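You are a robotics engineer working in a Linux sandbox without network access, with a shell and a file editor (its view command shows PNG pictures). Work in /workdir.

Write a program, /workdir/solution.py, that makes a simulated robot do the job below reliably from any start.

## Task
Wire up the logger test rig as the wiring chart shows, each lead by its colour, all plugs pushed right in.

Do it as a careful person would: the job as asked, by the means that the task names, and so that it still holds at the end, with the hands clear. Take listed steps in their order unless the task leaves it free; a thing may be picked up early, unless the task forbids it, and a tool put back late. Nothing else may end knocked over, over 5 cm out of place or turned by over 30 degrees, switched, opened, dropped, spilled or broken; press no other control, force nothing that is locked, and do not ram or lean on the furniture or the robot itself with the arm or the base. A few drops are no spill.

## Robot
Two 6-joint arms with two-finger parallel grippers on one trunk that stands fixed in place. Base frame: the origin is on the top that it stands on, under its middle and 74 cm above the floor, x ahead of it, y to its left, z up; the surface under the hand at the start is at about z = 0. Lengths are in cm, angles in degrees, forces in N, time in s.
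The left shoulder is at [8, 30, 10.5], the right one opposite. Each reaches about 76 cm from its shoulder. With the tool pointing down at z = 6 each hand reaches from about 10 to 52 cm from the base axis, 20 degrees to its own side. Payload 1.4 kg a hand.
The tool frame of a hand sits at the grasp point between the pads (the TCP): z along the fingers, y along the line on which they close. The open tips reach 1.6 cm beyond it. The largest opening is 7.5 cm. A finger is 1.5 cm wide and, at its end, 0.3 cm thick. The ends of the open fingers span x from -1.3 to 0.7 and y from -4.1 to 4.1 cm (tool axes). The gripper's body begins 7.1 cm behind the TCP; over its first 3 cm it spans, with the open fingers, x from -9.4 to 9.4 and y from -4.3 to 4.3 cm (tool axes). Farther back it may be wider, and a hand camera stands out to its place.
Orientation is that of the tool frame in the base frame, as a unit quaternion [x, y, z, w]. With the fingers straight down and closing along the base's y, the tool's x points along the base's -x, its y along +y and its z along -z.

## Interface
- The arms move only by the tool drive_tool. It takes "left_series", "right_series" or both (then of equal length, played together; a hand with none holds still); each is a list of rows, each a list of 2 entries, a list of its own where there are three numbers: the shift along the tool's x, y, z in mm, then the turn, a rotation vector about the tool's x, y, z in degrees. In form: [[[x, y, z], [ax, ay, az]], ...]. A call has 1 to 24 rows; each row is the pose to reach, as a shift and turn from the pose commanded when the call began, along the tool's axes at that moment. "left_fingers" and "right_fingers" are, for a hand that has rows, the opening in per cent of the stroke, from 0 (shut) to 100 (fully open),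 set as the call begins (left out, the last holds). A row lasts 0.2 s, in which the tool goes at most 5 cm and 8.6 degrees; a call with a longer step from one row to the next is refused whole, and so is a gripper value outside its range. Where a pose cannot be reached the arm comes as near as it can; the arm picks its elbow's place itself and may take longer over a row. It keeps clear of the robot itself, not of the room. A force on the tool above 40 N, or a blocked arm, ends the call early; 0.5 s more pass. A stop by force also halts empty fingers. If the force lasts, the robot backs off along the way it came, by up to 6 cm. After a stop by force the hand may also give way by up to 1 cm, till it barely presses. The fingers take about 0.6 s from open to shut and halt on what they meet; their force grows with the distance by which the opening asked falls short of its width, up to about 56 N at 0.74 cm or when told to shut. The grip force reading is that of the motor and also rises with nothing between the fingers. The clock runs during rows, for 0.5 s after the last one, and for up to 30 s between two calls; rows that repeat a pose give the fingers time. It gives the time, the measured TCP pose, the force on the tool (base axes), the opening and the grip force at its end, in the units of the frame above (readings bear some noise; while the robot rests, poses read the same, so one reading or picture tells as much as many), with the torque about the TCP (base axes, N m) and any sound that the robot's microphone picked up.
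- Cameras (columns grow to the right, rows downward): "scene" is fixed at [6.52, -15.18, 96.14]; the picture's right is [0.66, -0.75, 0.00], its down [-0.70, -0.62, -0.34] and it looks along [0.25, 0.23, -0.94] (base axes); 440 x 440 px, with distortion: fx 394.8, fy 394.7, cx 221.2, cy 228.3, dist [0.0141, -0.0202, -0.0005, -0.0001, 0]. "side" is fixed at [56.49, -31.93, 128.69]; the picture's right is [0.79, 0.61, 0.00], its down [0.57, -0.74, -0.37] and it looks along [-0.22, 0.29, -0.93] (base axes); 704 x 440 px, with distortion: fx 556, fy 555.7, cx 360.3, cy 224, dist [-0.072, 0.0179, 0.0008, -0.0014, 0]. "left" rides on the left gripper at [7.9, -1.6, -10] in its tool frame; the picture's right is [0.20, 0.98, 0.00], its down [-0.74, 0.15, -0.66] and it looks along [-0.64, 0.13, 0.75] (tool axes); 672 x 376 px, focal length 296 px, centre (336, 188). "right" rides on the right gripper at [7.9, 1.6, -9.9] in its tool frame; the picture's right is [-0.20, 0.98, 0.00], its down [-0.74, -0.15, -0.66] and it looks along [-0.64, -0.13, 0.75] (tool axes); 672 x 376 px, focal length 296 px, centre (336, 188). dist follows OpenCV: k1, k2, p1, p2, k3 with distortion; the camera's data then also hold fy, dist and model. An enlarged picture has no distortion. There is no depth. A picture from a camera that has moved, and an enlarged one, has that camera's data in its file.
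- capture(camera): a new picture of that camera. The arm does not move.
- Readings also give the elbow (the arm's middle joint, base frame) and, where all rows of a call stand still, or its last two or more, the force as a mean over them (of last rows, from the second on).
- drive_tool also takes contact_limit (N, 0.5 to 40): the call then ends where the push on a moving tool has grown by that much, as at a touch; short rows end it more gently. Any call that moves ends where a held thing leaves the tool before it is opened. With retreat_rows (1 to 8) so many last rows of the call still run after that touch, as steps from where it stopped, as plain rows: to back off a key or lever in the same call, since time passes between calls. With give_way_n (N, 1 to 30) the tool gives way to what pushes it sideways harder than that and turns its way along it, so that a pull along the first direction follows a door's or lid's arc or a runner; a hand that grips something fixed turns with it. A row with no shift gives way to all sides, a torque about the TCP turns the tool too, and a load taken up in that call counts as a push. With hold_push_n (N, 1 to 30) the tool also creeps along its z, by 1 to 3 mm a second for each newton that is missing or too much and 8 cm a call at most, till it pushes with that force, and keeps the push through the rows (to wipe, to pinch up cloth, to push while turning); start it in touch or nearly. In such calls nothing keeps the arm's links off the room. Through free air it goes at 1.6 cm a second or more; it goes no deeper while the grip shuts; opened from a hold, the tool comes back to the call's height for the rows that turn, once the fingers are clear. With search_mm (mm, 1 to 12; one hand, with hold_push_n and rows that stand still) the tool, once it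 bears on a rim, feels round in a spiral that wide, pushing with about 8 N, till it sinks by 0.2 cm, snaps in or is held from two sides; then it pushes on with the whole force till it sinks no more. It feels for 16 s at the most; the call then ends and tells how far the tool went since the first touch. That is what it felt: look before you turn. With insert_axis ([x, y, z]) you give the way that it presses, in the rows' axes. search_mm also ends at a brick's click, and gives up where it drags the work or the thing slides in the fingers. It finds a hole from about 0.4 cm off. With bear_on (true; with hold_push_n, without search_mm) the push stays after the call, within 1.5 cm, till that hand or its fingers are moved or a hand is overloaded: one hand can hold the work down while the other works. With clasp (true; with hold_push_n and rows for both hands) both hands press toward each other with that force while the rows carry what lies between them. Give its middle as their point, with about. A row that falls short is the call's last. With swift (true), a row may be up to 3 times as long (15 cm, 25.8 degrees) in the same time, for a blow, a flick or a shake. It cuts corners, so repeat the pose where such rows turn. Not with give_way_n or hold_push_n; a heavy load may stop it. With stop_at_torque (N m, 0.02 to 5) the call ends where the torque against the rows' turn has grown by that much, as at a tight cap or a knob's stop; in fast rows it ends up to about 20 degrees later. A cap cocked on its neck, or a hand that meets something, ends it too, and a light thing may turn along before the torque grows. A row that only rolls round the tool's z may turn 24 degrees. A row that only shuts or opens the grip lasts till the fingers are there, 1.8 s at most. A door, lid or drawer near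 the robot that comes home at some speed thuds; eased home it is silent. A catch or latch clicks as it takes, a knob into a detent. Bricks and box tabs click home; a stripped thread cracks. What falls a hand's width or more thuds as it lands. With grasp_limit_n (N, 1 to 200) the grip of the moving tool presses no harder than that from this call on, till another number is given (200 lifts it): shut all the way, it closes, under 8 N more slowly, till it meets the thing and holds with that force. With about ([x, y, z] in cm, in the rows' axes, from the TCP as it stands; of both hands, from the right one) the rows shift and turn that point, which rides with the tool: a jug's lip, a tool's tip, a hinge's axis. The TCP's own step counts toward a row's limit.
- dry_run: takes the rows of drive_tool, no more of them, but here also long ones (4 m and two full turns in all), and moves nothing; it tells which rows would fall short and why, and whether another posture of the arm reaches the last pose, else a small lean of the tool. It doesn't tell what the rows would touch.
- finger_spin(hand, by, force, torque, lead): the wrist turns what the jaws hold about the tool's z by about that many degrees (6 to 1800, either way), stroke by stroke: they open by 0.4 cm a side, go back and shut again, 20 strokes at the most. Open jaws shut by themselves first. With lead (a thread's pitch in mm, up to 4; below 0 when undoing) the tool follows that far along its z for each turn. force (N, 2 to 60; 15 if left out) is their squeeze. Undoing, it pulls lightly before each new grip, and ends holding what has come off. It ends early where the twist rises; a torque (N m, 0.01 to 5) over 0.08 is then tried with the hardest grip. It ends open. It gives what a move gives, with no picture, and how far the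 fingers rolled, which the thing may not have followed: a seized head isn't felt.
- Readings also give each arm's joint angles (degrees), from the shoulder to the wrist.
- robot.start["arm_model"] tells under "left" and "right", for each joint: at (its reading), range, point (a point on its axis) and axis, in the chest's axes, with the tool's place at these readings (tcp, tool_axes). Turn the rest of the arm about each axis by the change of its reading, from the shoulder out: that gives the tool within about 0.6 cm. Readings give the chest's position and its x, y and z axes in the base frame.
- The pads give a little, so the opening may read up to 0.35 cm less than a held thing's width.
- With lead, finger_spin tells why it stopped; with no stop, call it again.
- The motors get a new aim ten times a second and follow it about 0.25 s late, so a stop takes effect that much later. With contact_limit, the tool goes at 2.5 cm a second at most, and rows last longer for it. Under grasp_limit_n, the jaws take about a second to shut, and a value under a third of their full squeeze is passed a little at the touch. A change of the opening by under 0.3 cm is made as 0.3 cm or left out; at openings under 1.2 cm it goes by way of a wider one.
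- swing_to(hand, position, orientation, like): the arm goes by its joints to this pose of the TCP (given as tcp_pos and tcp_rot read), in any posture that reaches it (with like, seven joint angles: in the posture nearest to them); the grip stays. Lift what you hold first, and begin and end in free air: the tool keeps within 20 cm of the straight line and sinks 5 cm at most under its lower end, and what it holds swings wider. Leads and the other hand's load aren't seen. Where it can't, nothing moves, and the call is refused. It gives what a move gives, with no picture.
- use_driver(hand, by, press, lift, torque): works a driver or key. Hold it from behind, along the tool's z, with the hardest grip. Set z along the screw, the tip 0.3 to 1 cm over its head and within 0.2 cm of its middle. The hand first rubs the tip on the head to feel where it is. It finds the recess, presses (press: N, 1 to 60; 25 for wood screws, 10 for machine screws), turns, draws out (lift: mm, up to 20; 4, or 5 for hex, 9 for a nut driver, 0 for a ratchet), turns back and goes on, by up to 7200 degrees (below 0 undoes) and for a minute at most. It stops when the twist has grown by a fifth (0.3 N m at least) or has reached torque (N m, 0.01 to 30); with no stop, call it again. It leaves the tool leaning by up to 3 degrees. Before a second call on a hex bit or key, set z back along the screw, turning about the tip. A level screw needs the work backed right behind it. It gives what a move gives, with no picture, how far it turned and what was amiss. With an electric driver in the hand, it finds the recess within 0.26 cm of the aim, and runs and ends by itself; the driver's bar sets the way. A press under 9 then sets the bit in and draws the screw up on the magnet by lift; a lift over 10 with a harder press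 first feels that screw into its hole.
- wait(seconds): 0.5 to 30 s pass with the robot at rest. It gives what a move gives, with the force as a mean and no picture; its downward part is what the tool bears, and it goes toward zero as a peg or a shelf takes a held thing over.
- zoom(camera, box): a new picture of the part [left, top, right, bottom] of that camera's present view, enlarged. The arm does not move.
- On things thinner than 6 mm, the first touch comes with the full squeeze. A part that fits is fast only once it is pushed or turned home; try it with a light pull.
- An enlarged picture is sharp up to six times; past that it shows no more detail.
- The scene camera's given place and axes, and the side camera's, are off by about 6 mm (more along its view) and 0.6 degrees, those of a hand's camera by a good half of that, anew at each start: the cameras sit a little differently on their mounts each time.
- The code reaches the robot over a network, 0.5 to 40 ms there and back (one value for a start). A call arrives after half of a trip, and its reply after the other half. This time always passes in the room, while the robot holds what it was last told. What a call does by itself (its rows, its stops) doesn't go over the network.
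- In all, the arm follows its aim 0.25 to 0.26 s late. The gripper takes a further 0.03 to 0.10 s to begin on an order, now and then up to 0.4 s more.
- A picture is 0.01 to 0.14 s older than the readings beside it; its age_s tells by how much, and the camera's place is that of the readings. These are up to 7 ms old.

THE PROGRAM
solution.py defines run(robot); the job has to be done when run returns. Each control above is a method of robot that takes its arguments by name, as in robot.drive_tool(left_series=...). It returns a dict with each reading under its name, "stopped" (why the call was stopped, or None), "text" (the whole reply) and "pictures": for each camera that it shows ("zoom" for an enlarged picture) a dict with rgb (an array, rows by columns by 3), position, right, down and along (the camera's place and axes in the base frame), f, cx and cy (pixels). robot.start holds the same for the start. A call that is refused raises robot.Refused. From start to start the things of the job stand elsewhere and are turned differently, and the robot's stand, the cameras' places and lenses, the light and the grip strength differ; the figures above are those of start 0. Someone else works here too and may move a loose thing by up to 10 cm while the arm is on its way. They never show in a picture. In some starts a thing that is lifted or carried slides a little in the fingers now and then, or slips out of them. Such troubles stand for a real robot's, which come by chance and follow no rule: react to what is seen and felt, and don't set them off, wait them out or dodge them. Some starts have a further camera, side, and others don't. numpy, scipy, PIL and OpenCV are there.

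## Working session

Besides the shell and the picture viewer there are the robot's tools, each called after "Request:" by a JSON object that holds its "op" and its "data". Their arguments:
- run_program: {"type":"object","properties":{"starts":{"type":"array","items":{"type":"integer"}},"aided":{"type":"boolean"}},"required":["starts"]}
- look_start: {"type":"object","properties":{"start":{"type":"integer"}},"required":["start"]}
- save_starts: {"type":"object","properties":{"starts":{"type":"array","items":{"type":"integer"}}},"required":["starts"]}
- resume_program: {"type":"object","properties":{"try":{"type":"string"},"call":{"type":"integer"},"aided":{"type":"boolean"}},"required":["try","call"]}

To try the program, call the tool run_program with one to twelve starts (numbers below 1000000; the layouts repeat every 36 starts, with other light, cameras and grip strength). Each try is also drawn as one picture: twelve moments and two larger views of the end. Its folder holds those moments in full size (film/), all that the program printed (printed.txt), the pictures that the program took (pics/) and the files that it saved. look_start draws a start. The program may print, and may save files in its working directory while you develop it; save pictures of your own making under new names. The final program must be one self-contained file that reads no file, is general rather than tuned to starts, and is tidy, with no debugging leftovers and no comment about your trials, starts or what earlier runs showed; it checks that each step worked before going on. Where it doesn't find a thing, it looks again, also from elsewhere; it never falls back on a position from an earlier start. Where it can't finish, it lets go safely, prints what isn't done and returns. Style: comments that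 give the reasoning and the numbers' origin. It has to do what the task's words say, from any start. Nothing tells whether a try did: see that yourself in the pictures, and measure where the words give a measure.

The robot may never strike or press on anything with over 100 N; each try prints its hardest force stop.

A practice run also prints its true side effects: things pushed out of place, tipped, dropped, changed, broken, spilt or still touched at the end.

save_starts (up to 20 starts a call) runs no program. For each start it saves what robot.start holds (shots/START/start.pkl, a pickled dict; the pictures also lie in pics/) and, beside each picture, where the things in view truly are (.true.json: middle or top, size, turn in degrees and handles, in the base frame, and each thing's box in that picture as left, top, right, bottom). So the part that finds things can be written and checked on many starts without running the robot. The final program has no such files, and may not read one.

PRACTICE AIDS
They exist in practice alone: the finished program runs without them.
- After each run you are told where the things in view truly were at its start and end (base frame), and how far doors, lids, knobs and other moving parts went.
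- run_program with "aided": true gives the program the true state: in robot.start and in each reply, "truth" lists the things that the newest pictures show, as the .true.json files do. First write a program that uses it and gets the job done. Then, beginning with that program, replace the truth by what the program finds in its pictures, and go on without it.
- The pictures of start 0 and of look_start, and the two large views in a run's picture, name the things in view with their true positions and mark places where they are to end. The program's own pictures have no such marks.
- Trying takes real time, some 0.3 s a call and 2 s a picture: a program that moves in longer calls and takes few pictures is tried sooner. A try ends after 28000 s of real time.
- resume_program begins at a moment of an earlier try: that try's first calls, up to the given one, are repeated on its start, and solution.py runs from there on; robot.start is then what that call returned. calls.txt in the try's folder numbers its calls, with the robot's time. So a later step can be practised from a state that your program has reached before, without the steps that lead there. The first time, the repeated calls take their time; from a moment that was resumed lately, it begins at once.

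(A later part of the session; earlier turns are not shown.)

```bash
cd /workdir; sed -n 1,520p solution.py
```

```text
"""Wires up the logger test rig: seven leads, each by its colour, with all 14 plugs pushed right in.

A socket takes a pin from 0.2 cm off at most, while the arms' readings are some millimetres and
degrees off. So everything rests on the hand cameras:

1. Each arm looks at the rig's sockets and screws from several places. That gives the rig's place
   and the arm's own errors. Every later picture of the rig refines both.
2. The loose plugs are found by colour and shape. They are taken in the order in which the leads
   that are already in get least in the way.
3. A plug is looked at from several sides, gripped where no other lead is caught, measured in the
   fingers, felt into its socket and pushed till it snaps.
4. Each plug's depth is then measured in a picture, and again at the end. Whatever is amiss is redone.

Lengths are in cm, angles in degrees, forces in N.
"""
import collections
import contextlib
import copy
import functools
import itertools

import cv2
import numpy as np
from scipy import ndimage
from scipy.spatial import KDTree
from scipy.spatial.transform import Rotation

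# ---------------------------------------------------------------------------------------------
# The things of the job. Their sizes were measured in hand-camera pictures.
# ---------------------------------------------------------------------------------------------

# All places are given in the rig's frame: x into the sockets, y to the left along their row, z up
# from the bench, with the origin under the logger's middle socket.
# Sockets are 3.4 apart within a unit and 5.8 across units.
SOCKETS = {
    'SUPPLY PWR': 28.6, 'SUPPLY GND': 25.2, 'SENSOR SDA': 19.4, 'SENSOR SCL': 16.0,
    'LOGGER PWR': 10.2, 'LOGGER GND': 6.8, 'LOGGER SDA': 3.4, 'LOGGER SCL': 0.0,
    'LOGGER TX': -3.4, 'LOGGER RX': -6.8, 'LOGGER PPS': -10.2,
    'RECEIVER TX': -16.0, 'RECEIVER RX': -19.4, 'RECEIVER PPS': -22.8}
SOCKET_Z = 4.6
RIG_BOX = np.array([[-0.05, -25.3, 0], [10, 31.1, 8.3]])      # the four units; their base plate is 0.5 wider
SCREWS_Y = (21.3, 14.1, 12.1, -12.1, -14.1, -24.7)   # lower corners of the three dark fronts
SCREW_Z = 1.4
LANDMARKS = np.array([[0, y, SOCKET_Z] for y in SOCKETS.values()] + [[-0.025, y, SCREW_Z] for y in SCREWS_Y])

# The wiring chart that stands behind the rig, line by line.
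CHART = {
    'red': ('SUPPLY PWR', 'LOGGER PWR'),
    'black': ('SUPPLY GND', 'LOGGER GND'),
    'blue': ('SENSOR SDA', 'LOGGER SDA'),
    'yellow': ('SENSOR SCL', 'LOGGER SCL'),
    'green': ('LOGGER TX', 'RECEIVER RX'),
    'orange': ('LOGGER RX', 'RECEIVER TX'),
    'white': ('LOGGER PPS', 'RECEIVER PPS')}
COLOUR_OF = {socket: colour for colour, sockets in CHART.items() for socket in sockets}
OTHER_END = {one: other for sockets in CHART.values() for one, other in (sockets, sockets[::-1])}

HANDS = ('left', 'right')
WIDE_OPEN = 7.5     # the fingers' whole stroke; it also clears the hand camera's view


class Trouble(Exception):
    """A step did not work out. The job then tidies up, looks again and tries anew."""


class Caught(Trouble):
    """A lead holds the hand back."""


# ---------------------------------------------------------------------------------------------
# Geometry. Poses are 4 x 4 matrices.
# ---------------------------------------------------------------------------------------------

def rot(vector):
    """Rotation matrix of a rotation vector in degrees."""
    return cv2.Rodrigues(np.radians(np.asarray(vector, float)))[0]


def rotvec(matrix):
    return Rotation.from_matrix(matrix).as_rotvec(degrees=True)


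def pose(position=(0, 0, 0), rotation=np.eye(3)):
    T = np.eye(4)
    T[:3, :3], T[:3, 3] = rotation, position
    return T


def inv(T):
    return pose(-T[:3, :3].T @ T[:3, 3], T[:3, :3].T)


def apply(T, points):
    return np.asarray(points, float) @ T[:3, :3].T + T[:3, 3]


def shifted(T, by):
    return pose(T[:3, 3] + by, T[:3, :3])


def nudge(values):
    """The pose of a shift (cm) and a rotation vector (degrees)."""
    return pose(values[:3], rot(values[3:]))


def difference(A, B):
    """Shift and rotation vector, in the axes that both are given in, that take pose B to pose A."""
    return np.r_[A[:3, 3] - B[:3, 3], rotvec(A[:3, :3] @ B[:3, :3].T)]


def heading(T):
    """Direction of a frame's x axis seen from above, in degrees."""
    return np.degrees(np.arctan2(T[1, 0], T[0, 0]))


def route(start, ends, step, turn):
    """Poses along straight lines through `ends`, at most `step` cm and `turn` degrees apart."""
    path = [start]
    for end in ends:
        start, way = path[-1], difference(end, path[-1])
        count = int(max(np.linalg.norm(way[:3]) / step, np.linalg.norm(way[3:]) / turn)) + 1
        path += [pose(start[:3, 3] + way[:3] * k / count, rot(way[3:] * k / count) @ start[:3, :3])
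                 for k in range(1, count + 1)]
    return path[1:]


def tool_axes(yaw, tilt):
    """Fingers down, closing across the heading `yaw`, their tips leaning ahead by `tilt`."""
    return rot([0, 0, yaw]) @ rot([0, -tilt, 0]) @ np.diag([-1.0, 1.0, -1.0])


class View:
    """One hand-camera picture, with the arm's state and the best estimate of where it was taken."""

    def __init__(self, picture, arm):
        self.rgb = np.ascontiguousarray(picture['rgb'])
        self.arm, self.joints, self.opening, self.filled = arm, arm.joints, arm.opening, set(arm.filled)
        self.f = picture['f']
        # The given centre counts from the picture's corner, arrays count from its first pixel's middle.
        self.centre = np.array([picture['cx'], picture['cy']]) - 0.5
        axes = np.stack([picture['right'], picture['down'], picture['along']], axis=1)
        self.read = pose(picture['position'], Rotation.from_matrix(axes).as_matrix())
        self.lash = arm.lash
        self.T = arm.camera_of(self)

    def shares(self):
        return paint_shares(self.rgb, self.arm.wood)

    def tones(self):
        """The square root evens out the edges of dark and of bright things."""
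        return cv2.GaussianBlur(np.sqrt(self.rgb.astype(np.float32)), (0, 0), 0.8)

    def blind(self):
        return blind(self)

    def project(self, points, T=None):
        local = apply(inv(self.T if T is None else T), points)
        return local[..., :2] / np.maximum(local[..., 2:], 0.5) * self.f + self.centre

    def rays(self, pixels):
        pixels = np.asarray(pixels, float)
        return np.concatenate([(pixels - self.centre) / self.f, np.ones_like(pixels[..., :1])], -1) @ self.T[:3, :3].T

    def slopes(self, points):
        """How the points' pixels move per cm that the points move: an array of 2 x 3 matrices."""
        local = apply(inv(self.T), points)
        J = np.zeros((len(local), 2, 3))
        J[:, 0, 0] = J[:, 1, 1] = 1
        J[:, :, 2] = -local[:, :2] / local[:, 2:]
        return (J * (self.f / local[:, 2])[:, None, None]) @ self.T[:3, :3].T

    def inside(self, pixels, margin=0):
        size = np.array(self.rgb.shape[1::-1])
        return ((pixels >= margin) & (pixels <= size - 1 - margin)).all(axis=-1)

    def flatten(self, image, origin, across, down, size):
        """The picture as it would look printed on the plane origin + column * across + row * down."""
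        K = np.array([[self.f, 0, self.centre[0]], [0, self.f, self.centre[1]], [0, 0, 1]])
        H = K @ self.T[:3, :3].T @ np.stack([across, down, origin - self.T[:3, 3]], axis=1)
        flat = cv2.warpPerspective(image, H, size, flags=cv2.INTER_LINEAR | cv2.WARP_INVERSE_MAP)
        columns, rows = np.meshgrid(np.arange(size[0]), np.arange(size[1]))
        flat[H[2, 0] * columns + H[2, 1] * rows + H[2, 2] < 1] = 0      # behind the camera
        return flat


# ---------------------------------------------------------------------------------------------
# The arms
# ---------------------------------------------------------------------------------------------

class Arm:
    """Kinematics and motion of one arm, in true poses rather than in those that the motors read.

    `errors` holds what lies between the two, and is fitted to pictures by Calibration.
    """
    JOINTS = [0, 1, 3, 4, 5, 6]     # the readings list seven joints, of which the third is fixed
    BASE, OFFSETS, SAG, MOUNT = slice(0, 6), slice(6, 12), slice(12, 15), slice(15, 21)
    # BASE: the robot's place (cm) and turn (degrees) in the rig's frame. OFFSETS: of each joint
    # (degrees). SAG: of the three lifting joints (degrees per N m). MOUNT: the camera's shift and
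    # turn on the hand. The spreads follow the robot's data sheet.
    USUAL = np.r_[-45, np.zeros(11), 0.04, 0.07, 0.25, np.zeros(6)]
    SPREAD = np.r_[50, 50, 0.6, 1.0, 1.0, 20, 0.1, 1.0, 1.0, 2.0, 2.0, 2.0, 0.02, 0.03, 0.1,
                   0.25, 0.25, 0.4, 0.35, 0.35, 0.35]
    # Measured on the arm: free play of the first joint to either side (degrees), how far each joint
    # trails its command through friction (degrees), and the joints' stiffness (N m per radian).
    LASH = 0.16
    FRICTION = np.array([0.2, 0.42, 0.4, 0.35, 0.3, 0.25])
    STIFFNESS = np.array([80, 80, 80, 10, 10, 10])
    TRIM = np.array([0, -0.1, -0.15, 0, 0, 0])      # first guess of what offsets the droop (degrees)
    STRAIN = np.array([2, 2, 2, 5, 5, 5])           # how far some 6 N at the fingertips bend the joints

    def __init__(self, robot, name, filled):
        self.robot, self.name = robot, name
        self.filled = filled        # the job's set of sockets with a plug in them: these look different
        self.side = 1 if name == 'left' else -1
        model, chest = robot.start['arm_model'][name], np.array(robot.start['chest position'])
        self.zero = np.array(model['at'])[self.JOINTS]
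        self.limits = np.array(model['range'])[self.JOINTS] + [1.2, -1.2]      # room for trim and friction
        self.limits[2, 0] = 18      # the arm is at full stretch with its elbow at 14, and must not fold over there
        self.points = np.array(model['point'])[self.JOINTS] + chest
        axes = np.array(model['axis'])[self.JOINTS]
        self.axes = axes / np.linalg.norm(axes, axis=1, keepdims=True)
        tool = Rotation.from_matrix(np.array(model['tool_axes']).T).as_matrix()
        self.tool_at_zero = pose(np.array(model['tcp']) + chest, tool)
        self.errors = self.USUAL.copy()
        self.trim, self.strain, self.margin = self.TRIM.copy(), 0, 0
        self.calibration, self.wood = Calibration(self), None
        self.joints, self.lash = self.zero, 0.0
        self.take(robot.start)
        self.aim = self.read        # the pose last commanded, on which the next rows build
        self.meant = self.joints    # the joint readings that were meant by it
        self.asked = self.opening   # the opening last given to `fingers`
        self.lens = View(robot.start['pictures'][name], self)
        self.mount = inv(self.read) @ self.lens.read

    def take(self, reply):
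        name, before = self.name, self.joints
        self.reply = reply
        self.opening = reply[name + '_width']
        # The joints are given to 0.1 degrees only; the tool's pose, given to 0.01 cm, sharpens them.
        read = pose(reply[name + '_tcp_pos'], Rotation.from_quat(reply[name + '_tcp_rot']).as_matrix())
        joints = np.array(reply[name + '_joint angles'])[self.JOINTS]
        now, J = self.jacobian(joints)
        weights = 1 / np.repeat([0.012, 0.06], 3)
        J, miss = weights[:, None] * J, weights * difference(read, now)
        self.joints = joints + np.linalg.solve(J.T @ J + np.eye(6) / 0.04 ** 2, J.T @ miss)
        self.read = self.chain(self.joints)[0]
        self.lash = float(np.clip(self.lash + before[0] - self.joints[0], -self.LASH, self.LASH))

    # -- kinematics

    def chain(self, joints):
        """The tool's pose in the base frame, and each joint's axis and a point on it."""
        T, axes, points = np.eye(4), [], []
        for axis, point, angle in zip(self.axes, self.points, joints - self.zero):
            axes.append(T[:3, :3] @ axis)
            points.append(T[:3, :3] @ point + T[:3, 3])
            R = rot(axis * angle)
            T = T @ pose(point - R @ point, R)
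        return T @ self.tool_at_zero, np.array(axes), np.array(points)

    def jacobian(self, joints):
        """The tool's pose, and its shift (cm) and turn (degrees) per degree of each joint."""
        T, axes, points = self.chain(joints)
        return T, np.hstack([np.radians(np.cross(axes, T[:3, 3] - points)), axes]).T

    def gravity(self, joints):
        """Torque of the arm's own weight on the three lifting joints (N m).

        The masses (kg) of upper arm, forearm and hand are rough: the sag per N m is fitted.
        """
        T, axes, points = self.chain(joints)
        loads = [((points[1] + points[2]) / 2, 1.2), ((points[2] + points[3]) / 2, 1.0),
                 (0.7 * points[4] + 0.3 * T[:3, 3], 1.2)]
        levers = [sum(mass * (middle - points[j]) for middle, mass in loads[j - 1:]) for j in (1, 2, 3)]
        return -9.81 * np.cross(axes[1:4], levers)[:, 2] / 100

    def true_joints(self, joints, lash):
        return joints + self.errors[self.OFFSETS] + np.r_[lash, self.errors[self.SAG] * self.gravity(joints), 0, 0]

    @property
    def base(self):
        return nudge(self.errors[self.BASE])

    @property
    def tool(self):
        return self.base @ self.chain(self.true_joints(self.joints, self.lash))[0]

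    @property
    def goal(self):
        return self.base @ self.chain(self.true_joints(self.meant, self.lash))[0]

    @property
    def camera_on_tool(self):
        return self.mount @ nudge(self.errors[self.MOUNT])

    def camera_of(self, view):
        hand = self.base @ self.chain(self.true_joints(view.joints, view.lash))[0]
        return hand @ inv(self.chain(view.joints)[0]) @ view.read @ nudge(self.errors[self.MOUNT])

    def solve(self, T, joints=None):
        """The joint readings at which the tool truly is at T, and what they miss it by.

        The miss is in cm, with 8 degrees counting as 1 cm. Out of reach, the tool comes as near as it can.
        """
        joints = np.clip(self.joints if joints is None else joints, *self.limits.T)
        goal, weights = inv(self.base) @ T, np.repeat([1, 1 / 8], 3)
        for _ in range(50):
            now, J = self.jacobian(self.true_joints(joints, self.lash))
            J, miss = weights[:, None] * J, weights * difference(goal, now)
            # A joint that is drawn against its limit leaves the work to the others. Large misses damp the steps.
            pull = J.T @ miss
            J = J * np.where(pull < 0, joints > self.limits[:, 0], joints < self.limits[:, 1])
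            step = np.linalg.solve(J.T @ J + (2e-5 + 1e-3 * np.linalg.norm(miss)) * np.eye(6), J.T @ miss)
            joints, before = np.clip(joints + step * 25 / max(25, np.abs(step).max()), *self.limits.T), joints
            if np.abs(joints - before).max() < 0.003:
                break
        return joints, np.linalg.norm(miss)

    def crowding(self, joints):
        """The outward shift that keeps the hand off the arm's own foot, which is 10.5 high; mostly zero.

        The robot stops where the camera comes within 9.7 cm of it or the fingers' root within 15.5.
        Both get 0.7 cm more here, and more again each time the robot stops all the same.
        """
        away = apply(self.chain(joints)[0], [self.mount[:3, 3], [-6, 0, -5.6]]) - self.points[0] * [1, 1, 0]
        radii, over = np.add([10.4, 16.2], self.margin), np.maximum(away[:, 2] - 10.5, 0)
        needed = np.sqrt(np.maximum(radii ** 2 - over ** 2, 0))
        shares = np.maximum(needed / np.hypot(away[:, 0], away[:, 1]) - 1, 0)
        return self.base[:3, :2] @ (shares @ away[:, :2])

    def reaches(self, T):
        """Whether the arm gets to a pose with something to spare at every joint."""
        joints, miss = self.solve(T, self.zero)
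        spare = min((joints - self.limits[:, 0]).min(), (self.limits[:, 1] - joints).min())
        return miss < 0.05 and spare > 0.8 and not self.crowding(joints).any()

    def leaning(self, position, yaw=0, tilt=4):
        """The most upright pose at this place, from `tilt` on, that the arm reaches; else None."""
        poses = (pose(position, tool_axes(yaw, t)) for t in range(tilt, 50, 4))
        return next(filter(self.reaches, poses), None)

    def yielding(self, joints, push, point):
        """How far the joints give when the hand pushes with `push` N along x at a point."""
        T, J = self.jacobian(joints)
        force = self.base[0, :3] * push
        moment = np.cross(apply(inv(self.base), point) - T[:3, 3], force)
        return np.degrees((np.degrees(J[:3].T @ force) + J[3:].T @ moment) / 100 / self.STIFFNESS)

    # -- senses and motion

    def look(self, within=1.0):
        """A whole picture. The landmarks in it refine the arm's errors and tell the first joint's play."""
        view = View(self.robot.capture(camera=self.name)['pictures'][self.name], self)
        if self.calibration.add(view, within):
            self.lash = float(np.clip(self.lash + view.play[0], -2 * self.LASH, 2 * self.LASH))
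        return view

    def zoom(self, point, width):
        """An enlarged picture that is `width` cm wide at the point."""
        camera = self.tool @ self.camera_on_tool
        size = np.array(self.lens.rgb.shape[1::-1])
        half = size / 2 * np.clip(width * self.lens.f / np.linalg.norm(point - camera[:3, 3]) / size[0], 1 / 6, 1)
        middle = np.clip(self.lens.project(point, camera), half, size - half)
        box = [int(v) for v in np.r_[middle - half, middle + half]]
        return View(self.robot.zoom(camera=self.name, box=box)['pictures']['zoom'], self)

    def play(self, poses, opening=None, squeeze=200):
        """Commands these poses of the base frame, one a row, and notes what was heard meanwhile."""
        options = {}
        if opening is not None:
            options = {self.name + '_fingers': float(opening / WIDE_OPEN * 100), 'grasp_limit_n': squeeze}
        poses, self.heard = route(self.aim, poses, 4.8, 8.3), ''      # a row's limits: 5 cm, 8.6 degrees
        for first in range(0, len(poses), 24):      # 24 rows fit in a call
            part = poses[first:first + 24]
            local = [inv(self.aim) @ T for T in part]
            rows = [[(10 * T[:3, 3]).tolist(), rotvec(T[:3, :3]).tolist()] for T in local]
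            self.take(self.robot.drive_tool(**{self.name + '_series': rows}, **options))
            self.heard += str(self.reply.get('heard', ''))
            if self.reply['stopped'] or 'out of reach' in self.reply['text']:
                self.aim, self.meant = self.read, self.joints
                self.margin = min(self.margin + 0.5 * ("robot's body" in self.reply['text']), 2)
                raise Trouble(self.reply['stopped'] or 'a pose was out of reach')
            self.aim = part[-1]

    def follow(self, poses, pushes=None, point=None, opening=None):
        """Takes the tool through true poses, one a row, pushing along x at `point` with `pushes` N.

        Each joint is commanded ahead by its friction, and by what the push will bend it back.
        """
        joints, lash, lead, commands, misses = self.joints, self.lash, np.zeros(6), [], []
        for k, T in enumerate(poses):
            before, (joints, miss) = joints, self.solve(T, joints)
            if self.crowding(joints).any():
                joints, miss = self.solve(shifted(T, self.crowding(joints)), joints)
            misses.append(miss)
            way = np.tanh((joints - before) / 0.04)
            lead = lead * (1 - np.abs(way)) + way * self.FRICTION
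            lash = lash * (1 - abs(way[0])) - way[0] * self.LASH
            goal = joints + [self.lash - lash, 0, 0, 0, 0, 0]
            bend = 0 if pushes is None else self.yielding(goal, pushes[k], point)
            commands.append(self.chain(goal + self.trim + self.strain + lead + bend)[0])
        if max(misses) > 3:
            raise Trouble('the way leads out of reach')
        self.meant = joints
        self.play(commands, opening)
        return goal - self.joints

    def move(self, *targets, step=3.0, opening=None, strain=0):
        """Goes through true poses in straight lines, `step` cm a row. Gives how far it ends from the last (cm)."""
        self.strain = strain
        miss = self.follow(route(self.goal, targets, step, 6) + [targets[-1]], opening=opening)
        lag = np.linalg.norm(difference(self.tool, self.goal)[:3])
        if lag < 0.5 and not np.any(strain):       # nothing holds the hand back, so the miss tells of the droop
            self.trim = np.clip(self.trim + 0.2 * np.clip(miss, -0.4, 0.4), -0.6, 0.6)
        return lag

    def settle(self, T, within=0.12):
        """Gets to within about a millimetre of a pose: each move scatters by that much.

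        Where a lead holds the hand off, the joints are commanded beyond the pose, till the next plain move.
        """
        for _ in range(5):
            lag = self.move(T, step=0.5, strain=self.strain)
            if lag < within or (lag > 1 and np.any(self.strain)):       # a lead would have given way
                break
            if lag > 0.3:
                self.strain = np.clip(self.strain + 0.8 * (self.meant - self.joints), -self.STRAIN, self.STRAIN)
        return lag

    def fingers(self, opening, squeeze=200):
        """Sets the opening (cm) and the hardest squeeze (N); 200 means no limit."""
        self.asked = opening
        self.play([self.aim] * 3, opening, squeeze)

    def swing(self, T):
        """Goes to a true pose by the joints. Unlike rows, this sets the command to a known pose."""
        self.meant = self.solve(T, self.zero)[0]
        self.aim = self.chain(self.meant)[0]
        self.take(self.robot.swing_to(hand=self.name, position=self.aim[:3, 3].tolist(),
                                      orientation=Rotation.from_matrix(self.aim[:3, :3]).as_quat().tolist()))


# ---------------------------------------------------------------------------------------------
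# Finding the rig, and the arms' errors with it
# ---------------------------------------------------------------------------------------------

FRONT_SCALE = 16        # px per cm at which the rig's front is searched


def ring_pattern(levels, radius, blur):
    """A round pattern whose brightness is given as (out to this radius, level) pairs."""
    half = int(radius * FRONT_SCALE)
    fine = (np.arange(-4 * half - 2, 4 * half + 2) + 0.5) / (4 * FRONT_SCALE)
    distance = np.hypot(*np.meshgrid(fine, fine))
    pattern = np.select([distance < reach for reach, _ in levels], [level for _, level in levels])
    pattern = cv2.resize(pattern.astype(np.float32), (2 * half + 1,) * 2, interpolation=cv2.INTER_AREA)
    return cv2.GaussianBlur(pattern, (0, 0), blur * FRONT_SCALE)


def socket_pattern(on_white, blur, size=1.0):
    """A black disc of radius 0.78 with a bright rim, and a bright ring round the 0.22 hole."""
    levels = [(0.22, 0.1), (0.30, 0.6), (0.78, 0.0), (0.87, 0.8), (9, 0.9 if on_white else 0.2)]
    return ring_pattern([(reach * size, level) for reach, level in levels], 1.15 * size, blur)


def front_picture(view, origin, height):
    """Grey picture of an upright plane 90 cm wide from its top left corner, and a pixel's place."""
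    across, down = np.array([0, -1, 0]) / FRONT_SCALE, np.array([0, 0, -1]) / FRONT_SCALE
    grey = cv2.cvtColor(view.rgb, cv2.COLOR_RGB2GRAY).astype(np.float32)
    # Smoothed to the search's own scale, so that thin rings do not fall between its pixels.
    nearest = abs(origin[0] - view.T[0, 3]) + 3
    grey = cv2.GaussianBlur(grey, (0, 0), max(0.3, 0.4 * view.f / nearest / FRONT_SCALE))
    flat = view.flatten(grey, origin, across, down, (90 * FRONT_SCALE, int(height * FRONT_SCALE)))
    return flat, lambda column, row: origin + column * across + row * down


def peak(scores, row, column):
    """Place of a maximum to a fraction of a pixel, from a parabola through its neighbours."""
    def vertex(a, b, c):
        return 0.5 * (a - c) / min(a - 2 * b + c, -1e-6)
    return column + vertex(*scores[row, column - 1:column + 2]), row + vertex(*scores[row - 1:row + 2, column])


def socket_candidates(view):
    """Pixels that look like sockets on an upright front somewhere ahead of the robot."""
    # Any plane will do: a wrong one only changes the sockets' size.
    flat, place = front_picture(view, np.array([view.T[0, 3] + 25, view.T[1, 3] + 45, 16]), 26)
    best = np.zeros(flat.shape, np.float32)
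    for size, on_white in itertools.product((0.65, 0.75, 0.87, 1.0, 1.15, 1.32, 1.52), (False, True)):
        pattern = socket_pattern(on_white, 0.06, size)
        half = len(pattern) // 2
        scores = cv2.matchTemplate(flat, pattern, cv2.TM_CCOEFF_NORMED)
        best = np.maximum(best, np.pad(scores, half))
    dark = cv2.erode(flat, np.ones((13, 13))) < 0.45 * np.median(view.rgb)     # not the wood's grain
    rows, columns = np.nonzero((best == ndimage.maximum_filter(best, 21)) & (best > 0.6) & dark)
    pixels = view.project(np.array([place(c, r) for r, c in zip(rows, columns)]).reshape(-1, 3))
    return pixels[view.inside(pixels, 5)]


def match_row(view):
    """Names the sockets in a picture by their uneven spacing; gives [(index, pixel)].

    Rays through sockets, cut at the sockets' height, give the row as seen from above, but for a
    distortion that comes of the camera's unknown error. So the row is grown from two neighbours,
    each further socket being expected from the last few.
    """
    pixels = socket_candidates(view)
    rays = view.rays(pixels)
    pixels, rays = pixels[rays[:, 2] < -0.1], rays[rays[:, 2] < -0.1]
    spots = (view.T[:3, 3] + rays * ((SOCKET_Z - view.T[2, 3]) / rays[:, 2:])) @ [1, 1j, 0]
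    row = LANDMARKS[:len(SOCKETS), 1]
    guesses = []
    for a, b in itertools.permutations(range(len(spots)), 2):
        span = (spots[a] - spots[b]) / 3.4j
        if not 0.7 < abs(span) < 1.4 or abs(np.angle(span, deg=True)) > 25:
            continue
        for first in np.flatnonzero(np.diff(row) > -4):
```

```bash
cd /workdir; sed -n 520,900p solution.py
```

```text
        for first in np.flatnonzero(np.diff(row) > -4):
            hits = {first: a, first + 1: b}
            for index in sorted(set(range(len(row))) - set(hits), key=lambda i: abs(i - first - 0.5)):
                near, *_, far = sorted(hits, key=lambda i: abs(i - index))[:3]
                share = (row[index] - row[near]) / (row[near] - row[far])
                gaps = np.abs(spots[hits[near]] + share * (spots[hits[near]] - spots[hits[far]]) - spots)
                if gaps.min() < min(0.2 + 0.05 * abs(row[index] - row[near]), 0.7):
                    hits[index] = gaps.argmin()
            guesses.append(set(hits.items()))
    best = max(guesses, key=len, default=set())
    rival = max((len(guess) for guess in guesses if not guess & best), default=0)
    return [(index, pixels[k]) for index, k in best] if len(best) >= max(8, rival + 2) else []


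def find_landmarks(view, within):
    """Sockets and screws no farther than `within` from where they are expected: [(index, pixel)]."""
    top = SOCKET_Z + 3.5
    flat, place = front_picture(view, np.array([0, 45, top]), top + 2)
    found = []
    for index, mark in enumerate(LANDMARKS):
        ray = mark - view.T[:3, 3]
        distance = np.linalg.norm(ray)
        if ray[0] / distance < 0.45 or not view.inside(view.project(mark), 1.2 * view.f / distance):
            continue
        blur = max(0.04, 0.6 * distance / view.f)       # the lens spreads a point over about a pixel
        if index < len(SOCKETS):
            if list(SOCKETS)[index] in view.filled:
                continue
            pattern, least = socket_pattern(index < 2, blur), 0.72
        else:
            pattern, least = ring_pattern([(0.24, 1.0), (9, 0.0)], 0.45, blur), 0.8
        half = len(pattern) // 2
        reach = half + int(within * FRONT_SCALE) + 1
        column, row = round((45 - mark[1]) * FRONT_SCALE), round((top - mark[2]) * FRONT_SCALE)
        scores = cv2.matchTemplate(flat[row - reach:row + reach + 1, column - reach:column + reach + 1],
                                   pattern, cv2.TM_CCOEFF_NORMED)
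        r, c = np.unravel_index(scores.argmax(), scores.shape)
        if scores[r, c] > least and 0 < min(r, c) and max(r, c) < len(scores) - 1:
            c, r = peak(scores, r, c)
            found.append((index, view.project(place(column - reach + half + c, row - reach + half + r))))
    return found


class Calibration:
    """Fits one arm's errors, and with them its place before the rig, to all landmarks it has seen."""
    # Each picture is off a little on its own (degrees at each joint): play, and the readings' rounding.
    PLAY = np.array([0.08, 0.03, 0.03, 0.06, 0.06, 0.06])

    def __init__(self, arm):
        self.arm = arm
        self.count = 0          # of all views taken in
        self.sightings = []     # those since the rig last may have moved
        self.prior = Arm.USUAL, np.diag(Arm.SPREAD ** -2.0)     # what was known before them: errors, inverse covariance
        self.information = self.prior[1]

    def linearise(self, view, found):
        """Pixel residuals of a view's landmarks, and their slopes by the arm's errors."""
        arm = self.arm
        view.T, base = arm.camera_of(view), arm.base
        marks = LANDMARKS[[index for index, _ in found]]
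        _, axes, points = arm.chain(arm.true_joints(view.joints, view.lash))

        def turns(axes, points):
            return np.radians(np.cross(axes[None], marks[:, None] - points))

        def shifts(axes):
            return np.broadcast_to(axes, (len(marks), 3, 3))

        joints = turns(axes @ base[:3, :3].T, apply(base, points))
        camera = view.T[:3, :3].T
        motions = np.concatenate([shifts(np.eye(3)), turns(np.eye(3), base[:3, 3]), joints,
                                  joints[:, 1:4] * arm.gravity(view.joints)[:, None],
                                  shifts(camera), turns(camera, view.T[:3, 3])], axis=1)
        slopes = -view.slopes(marks) @ motions.transpose(0, 2, 1)
        return (view.project(marks) - [pixel for _, pixel in found]).ravel(), slopes.reshape(2 * len(marks), -1)

    def weights(self, view, residuals, slopes, noise):
        """Inverse covariance of a view's residuals: pixel noise plus play, outliers counting less."""
        play = slopes[:, Arm.OFFSETS] * self.PLAY
        spread = np.full(len(residuals), noise * np.sqrt(view.f / 296))
        for _ in range(3):
            W = np.linalg.inv(np.diag(spread ** 2) + play @ play.T)
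            own = np.linalg.norm((spread ** 2 * (W @ residuals)).reshape(-1, 2), axis=1).repeat(2)
            spread = np.maximum(spread, own / 1.5)
        return W

    def fit(self, sightings, noises):
        """One Gauss-Newton step for each pixel noise given: a large one first keeps the steps tame."""
        arm = self.arm
        for noise in noises:
            expected, H = self.prior
            g = H @ (arm.errors - expected)
            for view, found in sightings:
                residuals, slopes = self.linearise(view, found)
                weighted = slopes.T @ self.weights(view, residuals, slopes, noise)
                H, g = H + weighted @ slopes, g + weighted @ residuals
            arm.errors, self.information = arm.errors - np.linalg.solve(H, g), H

    def loosen(self, by):
        """Puts the rig's place in doubt by so many cm, and keeps what is known of the arm.

        The rig may have slid or turned; its far end moves 1 cm as it turns by 1.8 degrees.
        """
        x, y = np.radians(self.arm.errors[:2])      # how the robot's place changes as the rig turns
        motions = np.zeros((3, len(Arm.USUAL)))
        motions[:, [0, 1, 5]] = by * np.array([[1, 0, 0], [0, 1 / 3, 0], 1.8 * np.array([-y, x, 1])])
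        self.prior = self.arm.errors, np.linalg.inv(np.linalg.inv(self.information) + motions.T @ motions)
        self.sightings, self.information = [], self.prior[1]

    def place(self, view, found):
        """Sets the view's pose, with the share of its residuals that is the play's."""
        arm = self.arm
        residuals, slopes = self.linearise(view, found)
        weights = self.weights(view, residuals, slopes, 0.15)
        view.play = -self.PLAY ** 2 * (slopes[:, Arm.OFFSETS].T @ weights @ residuals)
        joints = arm.true_joints(view.joints, view.lash)
        view.T = arm.base @ arm.chain(joints + view.play)[0] @ inv(arm.base @ arm.chain(joints)[0]) @ view.T

    def add(self, view, within):
        """Takes in a view's landmarks, if it shows any. The first view needs no guess of the rig's place."""
        if not self.count:
            row = match_row(view)
            if not row:
                return False
            self.fit([(view, row)], (100, 100, 100, 2, 2, 2))
            view.T, within = self.arm.camera_of(view), 0.8
        found = find_landmarks(view, within)
        if len(found) < (3 if self.count < 6 else 1):
            return False
        self.keep(view, found)
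        self.place(view, found)
        return True

    def keep(self, view, found):
        kept = copy.copy(view)
        kept.rgb = None     # only its geometry is needed from here on
        self.sightings.append((kept, found))
        self.count += 1
        self.fit(self.sightings, (3, 0.15, 0.15) if len(self.sightings) < 8 else (0.15,))


# ---------------------------------------------------------------------------------------------
# Seeing leads and plugs
# ---------------------------------------------------------------------------------------------

# A plug's frame: x along the pin, origin in the front face of its six-sided body, which lies on a
# flat at roll 0. Behind the body a cone narrows to the cable.
BODY_LENGTH, BODY_CORNER, BODY_FLAT = 2.55, 0.693, 0.6
CONE_LENGTH, CONE_WIDE, CONE_NARROW = 0.89, 0.40, 0.28
PIN_LENGTH, PIN_RADIUS, CABLE_RADIUS = 1.35, 0.17, 0.2
SEATED = 1.27       # depth of the pin's tip when the plug's body meets the socket

# A finger in the tool's frame, from its tip to its root, as (z, x of its front edge, thickness).
# Its pad is flat and its rear edge straight. Measured in pictures from the other hand's camera.
FINGER = np.array([[1.57, -0.45, 0.3], [0, -1.9, 0.65], [-2, -3.7, 1.1], [-4, -5.9, 1.9],
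                   [-5.3, -9.4, 2.5], [-8, -9.4, 2.8]])
FINGER_REAR = 0.75

# Each paint as a stretch in the plane of log(red / green) and log(blue / green), from its glossy to
# its matt look. The bench's wood is the origin, which takes out the camera's colour cast.
PAINTS = {'wood': ((0.0, 0.05), (0.05, -0.15)), 'grey': ((-0.06, 0.24), (-0.28, 0.38)),
          'red': ((0.35, 0.27), (1.4, 0.0)), 'orange': ((0.24, -0.1), (0.62, -1.4)),
          'yellow': ((-0.06, -0.45), (0.0, -2.0)), 'green': ((-0.6, -0.05), (-1.4, -0.5)),
          'blue': ((-0.5, 0.68), (-1.0, 1.2))}


def bench_points(view, height, step=1):
    """Where the rays through the picture's pixels meet a level plane."""
    rows, columns = view.rgb.shape[:2]
    rays = view.rays(np.stack(np.meshgrid(np.arange(0, columns, step), np.arange(0, rows, step)), axis=-1))
    return view.T[:3, 3] + rays * ((height - view.T[2, 3]) / np.minimum(rays[..., 2:], -1e-3))


def outline(view, shapes, margin=0):
    """Mask of convex shapes, each given by points in the rig's frame, grown by `margin` pixels."""
    mask = np.zeros(view.rgb.shape[:2], np.uint8)
    for points in shapes:
        hull = cv2.convexHull(np.clip(view.project(points), -1e5, 1e5).astype(np.float32))
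        cv2.fillConvexPoly(mask, np.round(hull * 16).astype(np.int32), 1, shift=4)
    return cv2.dilate(mask, np.ones((2 * margin + 1,) * 2)) > 0


def finger_shapes(tool, opening):
    """Both fingers as convex pieces."""
    cuts = [[[x, y + opening / 2, z] for x in (front, FINGER_REAR) for y in (0, thickness)]
            for z, front, thickness in FINGER]
    return [apply(tool, np.array(a + b) * [1, side, 1]) for a, b in zip(cuts, cuts[1:]) for side in (1, -1)]


def behind_fingers(view, points):
    """Whether a finger is in the way from the camera to each point."""
    camera = view.arm.camera_on_tool
    local = apply(camera @ inv(view.T), points)
    rays = camera[:3, 3] - local
    x, y, z = (local[:, None] + rays[:, None] * np.arange(0.005, 0.6, 0.005)[:, None]).transpose(2, 0, 1)
    depth, front, thickness = FINGER[::-1].T
    within = (z < depth[-1]) & (x < FINGER_REAR) & (x > np.interp(z, depth, front))
    beside = np.abs(y) - view.opening / 2
    return (within & (beside > 0) & (beside < np.interp(z, depth, thickness))).any(axis=1)


def blind(view):
    """The part of a picture in which the hand, the rig or a plug in it hides the bench."""
    shapes = finger_shapes(view.T @ inv(view.arm.camera_on_tool), view.opening)
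    # The rig goes in as short lengths, since parts of it may lie behind the camera.
    (front, right, _), (back, left, top) = RIG_BOX + [[-0.5, -0.5, 0], [0, 0.5, 0]]
    cuts = np.linspace(right, left, 15)
    lengths = [np.array(list(itertools.product((front, back), ends, (0, top)))) for ends in zip(cuts, cuts[1:])]
    lengths += [shape for socket in view.filled for shape in plug_shapes(in_socket(socket))[:2]]
    shapes += [corners for corners in lengths if apply(inv(view.T), corners)[:, 2].min() > 0.5]
    return outline(view, shapes, int(view.f / 130))


def wood_colour(view):
    """Mean look of the bench before the rig, or None if the picture shows too little of it."""
    points = bench_points(view, 0, 4)
    bare = (np.abs(points[..., :2] - [-13, 5]) < [13, 33]).all(axis=-1) & ~blind(view)[::4, ::4]
    return np.median(view.rgb[::4, ::4][bare], axis=0) if bare.mean() > 0.1 else None


def paint_shares(rgb, wood):
    """For each lead's colour, and for the wood, how surely each pixel shows it (0 to 1)."""
    logs = np.log(cv2.GaussianBlur(rgb.astype(np.float32), (0, 0), 0.7) / np.float32(wood) + 0.03)
    chroma = (logs[..., 0] - logs[..., 1]) + 1j * (logs[..., 2] - logs[..., 1])
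    weights = {}
    for name, (glossy, matt) in PAINTS.items():
        glossy, run = complex(*glossy), complex(*matt) - complex(*glossy)
        distance = np.abs(chroma - glossy - run * np.clip(((chroma - glossy) / run).real, 0, 1))
        weights[name] = np.exp(-distance / 0.04)
    # Below a third of the wood's brightness, a weak tint is grain or stray light on something black.
    light = logs.mean(axis=-1)
    weights['grey'] += np.exp(-np.maximum(light + 1.25, 0) / 0.06 - np.maximum(np.abs(chroma) - 0.35, 0) / 0.04)
    total = sum(weights.values()) + 1e-30
    shares = {name: weight / total for name, weight in weights.items()}
    grey = shares.pop('grey')
    # White in the shade and black in a gleam are both about as bright as the wood.
    shares['white'] = grey * np.clip((light + 0.65) / 0.3, 0, 1)
    shares['black'] = grey * np.clip((0.35 - light) / 0.3, 0, 1)
    return shares


def plug_shapes(T, cable=1.0):
    """A plug's body, its cone, the start of its cable and its pin, as convex pieces."""
    angles = np.radians(np.arange(6) * 60)
    ring = np.c_[np.zeros(6), np.cos(angles), np.sin(angles)]
    end = BODY_LENGTH + CONE_LENGTH
    pieces = [((0, BODY_CORNER), (BODY_LENGTH, BODY_CORNER)), ((BODY_LENGTH, CONE_WIDE), (end, CONE_NARROW)),
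              ((end, CABLE_RADIUS), (end + cable, CABLE_RADIUS)), ((0, PIN_RADIUS), (-PIN_LENGTH, PIN_RADIUS))]
    return [apply(T, np.vstack([ring * radius - [back, 0, 0] for back, radius in piece])) for piece in pieces]


def lying(middle, yaw):
    """Pose of a plug that lies flat on the bench."""
    return pose([middle[0], middle[1], BODY_FLAT], rot([0, 0, yaw])) @ pose([BODY_LENGTH / 2, 0, 0])


def mouth(socket):
    return np.array([0, SOCKETS[socket], SOCKET_Z])


def in_socket(socket, depth=SEATED):
    """Pose of a plug with the tip of its pin this deep in a socket."""
    return pose(mouth(socket) + [depth - PIN_LENGTH, 0, 0])


def middle_of(plug):
    return apply(plug, [-BODY_LENGTH / 2, 0, 0])


def apart(plug, other):
    return np.linalg.norm(middle_of(plug) - middle_of(other))


def times_at(plug, others):
    """How many of some poses are this plug's, to within its own width."""
    return sum(apart(plug, other) < 1.2 for other in others)


def match_outline(view, share, guesses, reach):
    """Slides the outline of each guessed plug over the picture, `reach` cm at most.

    The score is the share of the colour inside the outline less that in a band round it.
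    Gives the best score, its guess, and the shift in pixels.
    """
    middle = middle_of(guesses[0])
    scale = view.f / apply(inv(view.T), middle)[2] / 12        # pixels to a cell; a cell is 1/12 cm
    half, slide = 42, int(reach * 12)
    centre = view.project(middle)
    warp = np.c_[scale * np.eye(2), centre - scale * (half + slide)]
    smooth = cv2.GaussianBlur(share, (0, 0), scale / 2) if scale > 1.5 else share
    patch = cv2.warpAffine(smooth, warp, (2 * (half + slide) + 1,) * 2, flags=cv2.INTER_LINEAR | cv2.WARP_INVERSE_MAP)
    best = (-1, None, None)
    for guess in guesses:
        body, tail = np.zeros((2, 2 * half + 1, 2 * half + 1), np.uint8)
        for mask, points in zip((body, tail, tail), plug_shapes(guess)):
            hull = cv2.convexHull(((view.project(points) - centre) / scale + half).astype(np.float32))
            cv2.fillConvexPoly(mask, np.round(hull * 16).astype(np.int32), 1, shift=4)
        inside = body | tail
        band = cv2.dilate(body, np.ones((9, 9))) & ~cv2.dilate(inside, np.ones((3, 3))) & 1
        tail &= ~body
        pattern = 0.8 * body / max(body.sum(), 1) + 0.2 * tail / max(tail.sum(), 1) - band / max(band.sum(), 1)
        _, score, _, at = cv2.minMaxLoc(cv2.matchTemplate(patch, pattern.astype(np.float32), cv2.TM_CCORR))
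        if score > best[0]:
            best = (score, guess, (np.array(at) - slide) * scale)
    return best


def thickness_of(mask):
    return cv2.distanceTransform(mask.astype(np.uint8), cv2.DIST_L2, 5)


def spot_plugs(view, colours, least=0.55):
    """Plugs of these colours that lie on the bench: [(score, colour, pose)], the best first."""
    points = bench_points(view, BODY_FLAT)
    per_cm = view.f / apply(inv(view.T), points)[..., 2]
    distance = np.linalg.norm(points - view.T[:3, 3], axis=-1)
    # Left out: far or grazing parts of the view, and whatever is over 4 cm wide, like circuit boards.
    bulky = thickness_of((view.shares['wood'] < 0.5) & ~view.blind) > 2 * per_cm
    usable = (distance < min(50, 3 * view.T[2, 3])) & (thickness_of(~bulky) > 2.5 * per_cm)
    if {'black', 'white'} & set(colours):
        rivals = sorted({*colours, 'black', 'white'})       # a black plug gleams, so these two compete
    else:
        rivals = colours
    found = []
    for colour in rivals:
        share = np.where(view.blind, 0, view.shares[colour]).astype(np.float32)
        thickness = usable * thickness_of(share > 0.5) / per_cm     # a plug is thrice as thick as a cable
        for _ in range(8):
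            at = np.unravel_index(thickness.argmax(), thickness.shape)
            if thickness[at] < 0.3:
                break
            seed, yaws = points[at], np.arange(-180, 180, 15)
            for reach in (1.2, 0.4):
                thickness[(np.abs(points[..., 0] - seed[0]) < 1) & (np.abs(points[..., 1] - seed[1]) < 1)] = 0
                score, guess, shift = match_outline(view, share, [lying(seed, yaw) for yaw in yaws], reach)
                ray = view.rays(view.project(seed) + shift)
                seed = view.T[:3, 3] + ray * (BODY_FLAT - view.T[2, 3]) / ray[2]
                yaws = heading(guess) + np.arange(-9, 10, 3)
                if score < least - 0.15:
                    break
            if score > least:
                found.append((score, colour, lying(seed, heading(guess))))
    found.sort(key=lambda item: -item[0])
    return [item for k, item in enumerate(found)
            if item[1] in colours and all(apart(item[2], other[2]) > 1.1 for other in found[:k])]


def plug_edges(camera):
    """Points on a plug's edges that face a camera (given in the plug's frame), and the edges' directions."""
    angles = np.radians(np.arange(7) * 60)
    front = np.c_[np.zeros(7), np.cos(angles), np.sin(angles)] * BODY_CORNER
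    rear = front - [BODY_LENGTH, 0, 0]
    normals = (front[:-1] + front[1:]) / 2
    facing = ((camera - normals) * normals).sum(axis=1) > 0.4
    edges = []
    for k in range(6):
        if facing[k] or facing[k - 1]:
            edges.append((front[k], rear[k], 10))
        if facing[k] or camera[0] > 0:
            edges.append((front[k], front[k + 1], 5))
        if facing[k] or camera[0] < -BODY_LENGTH:
            edges.append((rear[k], rear[k + 1], 5))
    across = np.cross([1, 0, 0], camera)
    across /= np.linalg.norm(across)
    cone_start, cone_end = [-BODY_LENGTH, 0, 0], [-BODY_LENGTH - CONE_LENGTH, 0, 0]
    for side in (across, -across):
        edges.append((side * CONE_WIDE + cone_start, side * CONE_NARROW + cone_end, 5))
        edges.append((side * PIN_RADIUS + [0.3, 0, 0], side * PIN_RADIUS + [PIN_LENGTH - PIN_RADIUS, 0, 0], 4))
    points = np.vstack([a + np.outer((np.arange(n) + 1) / (n + 1), b - a) for a, b, n in edges])
    directions = np.vstack([np.tile((b - a) / np.linalg.norm(b - a), (n, 1)) for a, b, n in edges])
    # The plug hides a point if the ray from it to the camera passes through cable, cone or body.
    rays = (camera - points) / np.linalg.norm(camera - points, axis=1, keepdims=True)
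    way = points[:, None] + rays[:, None] * np.arange(0.15, 3, 0.1)[:, None]
    radius = np.interp(-way[..., 0] - BODY_LENGTH, [-BODY_LENGTH, 0, 0.01, CONE_LENGTH, CONE_LENGTH + 0.01],
                       [0.58, 0.58, CONE_WIDE - 0.04, CONE_NARROW - 0.04, CABLE_RADIUS], left=0)
    seen = (np.hypot(way[..., 1], way[..., 2]) > radius).all(axis=1)
    return points[seen], directions[seen]


def edge_profiles(view, points, directions, reach):
    """How sharply the picture changes across each expected edge, up to `reach` pixels to either side.
```

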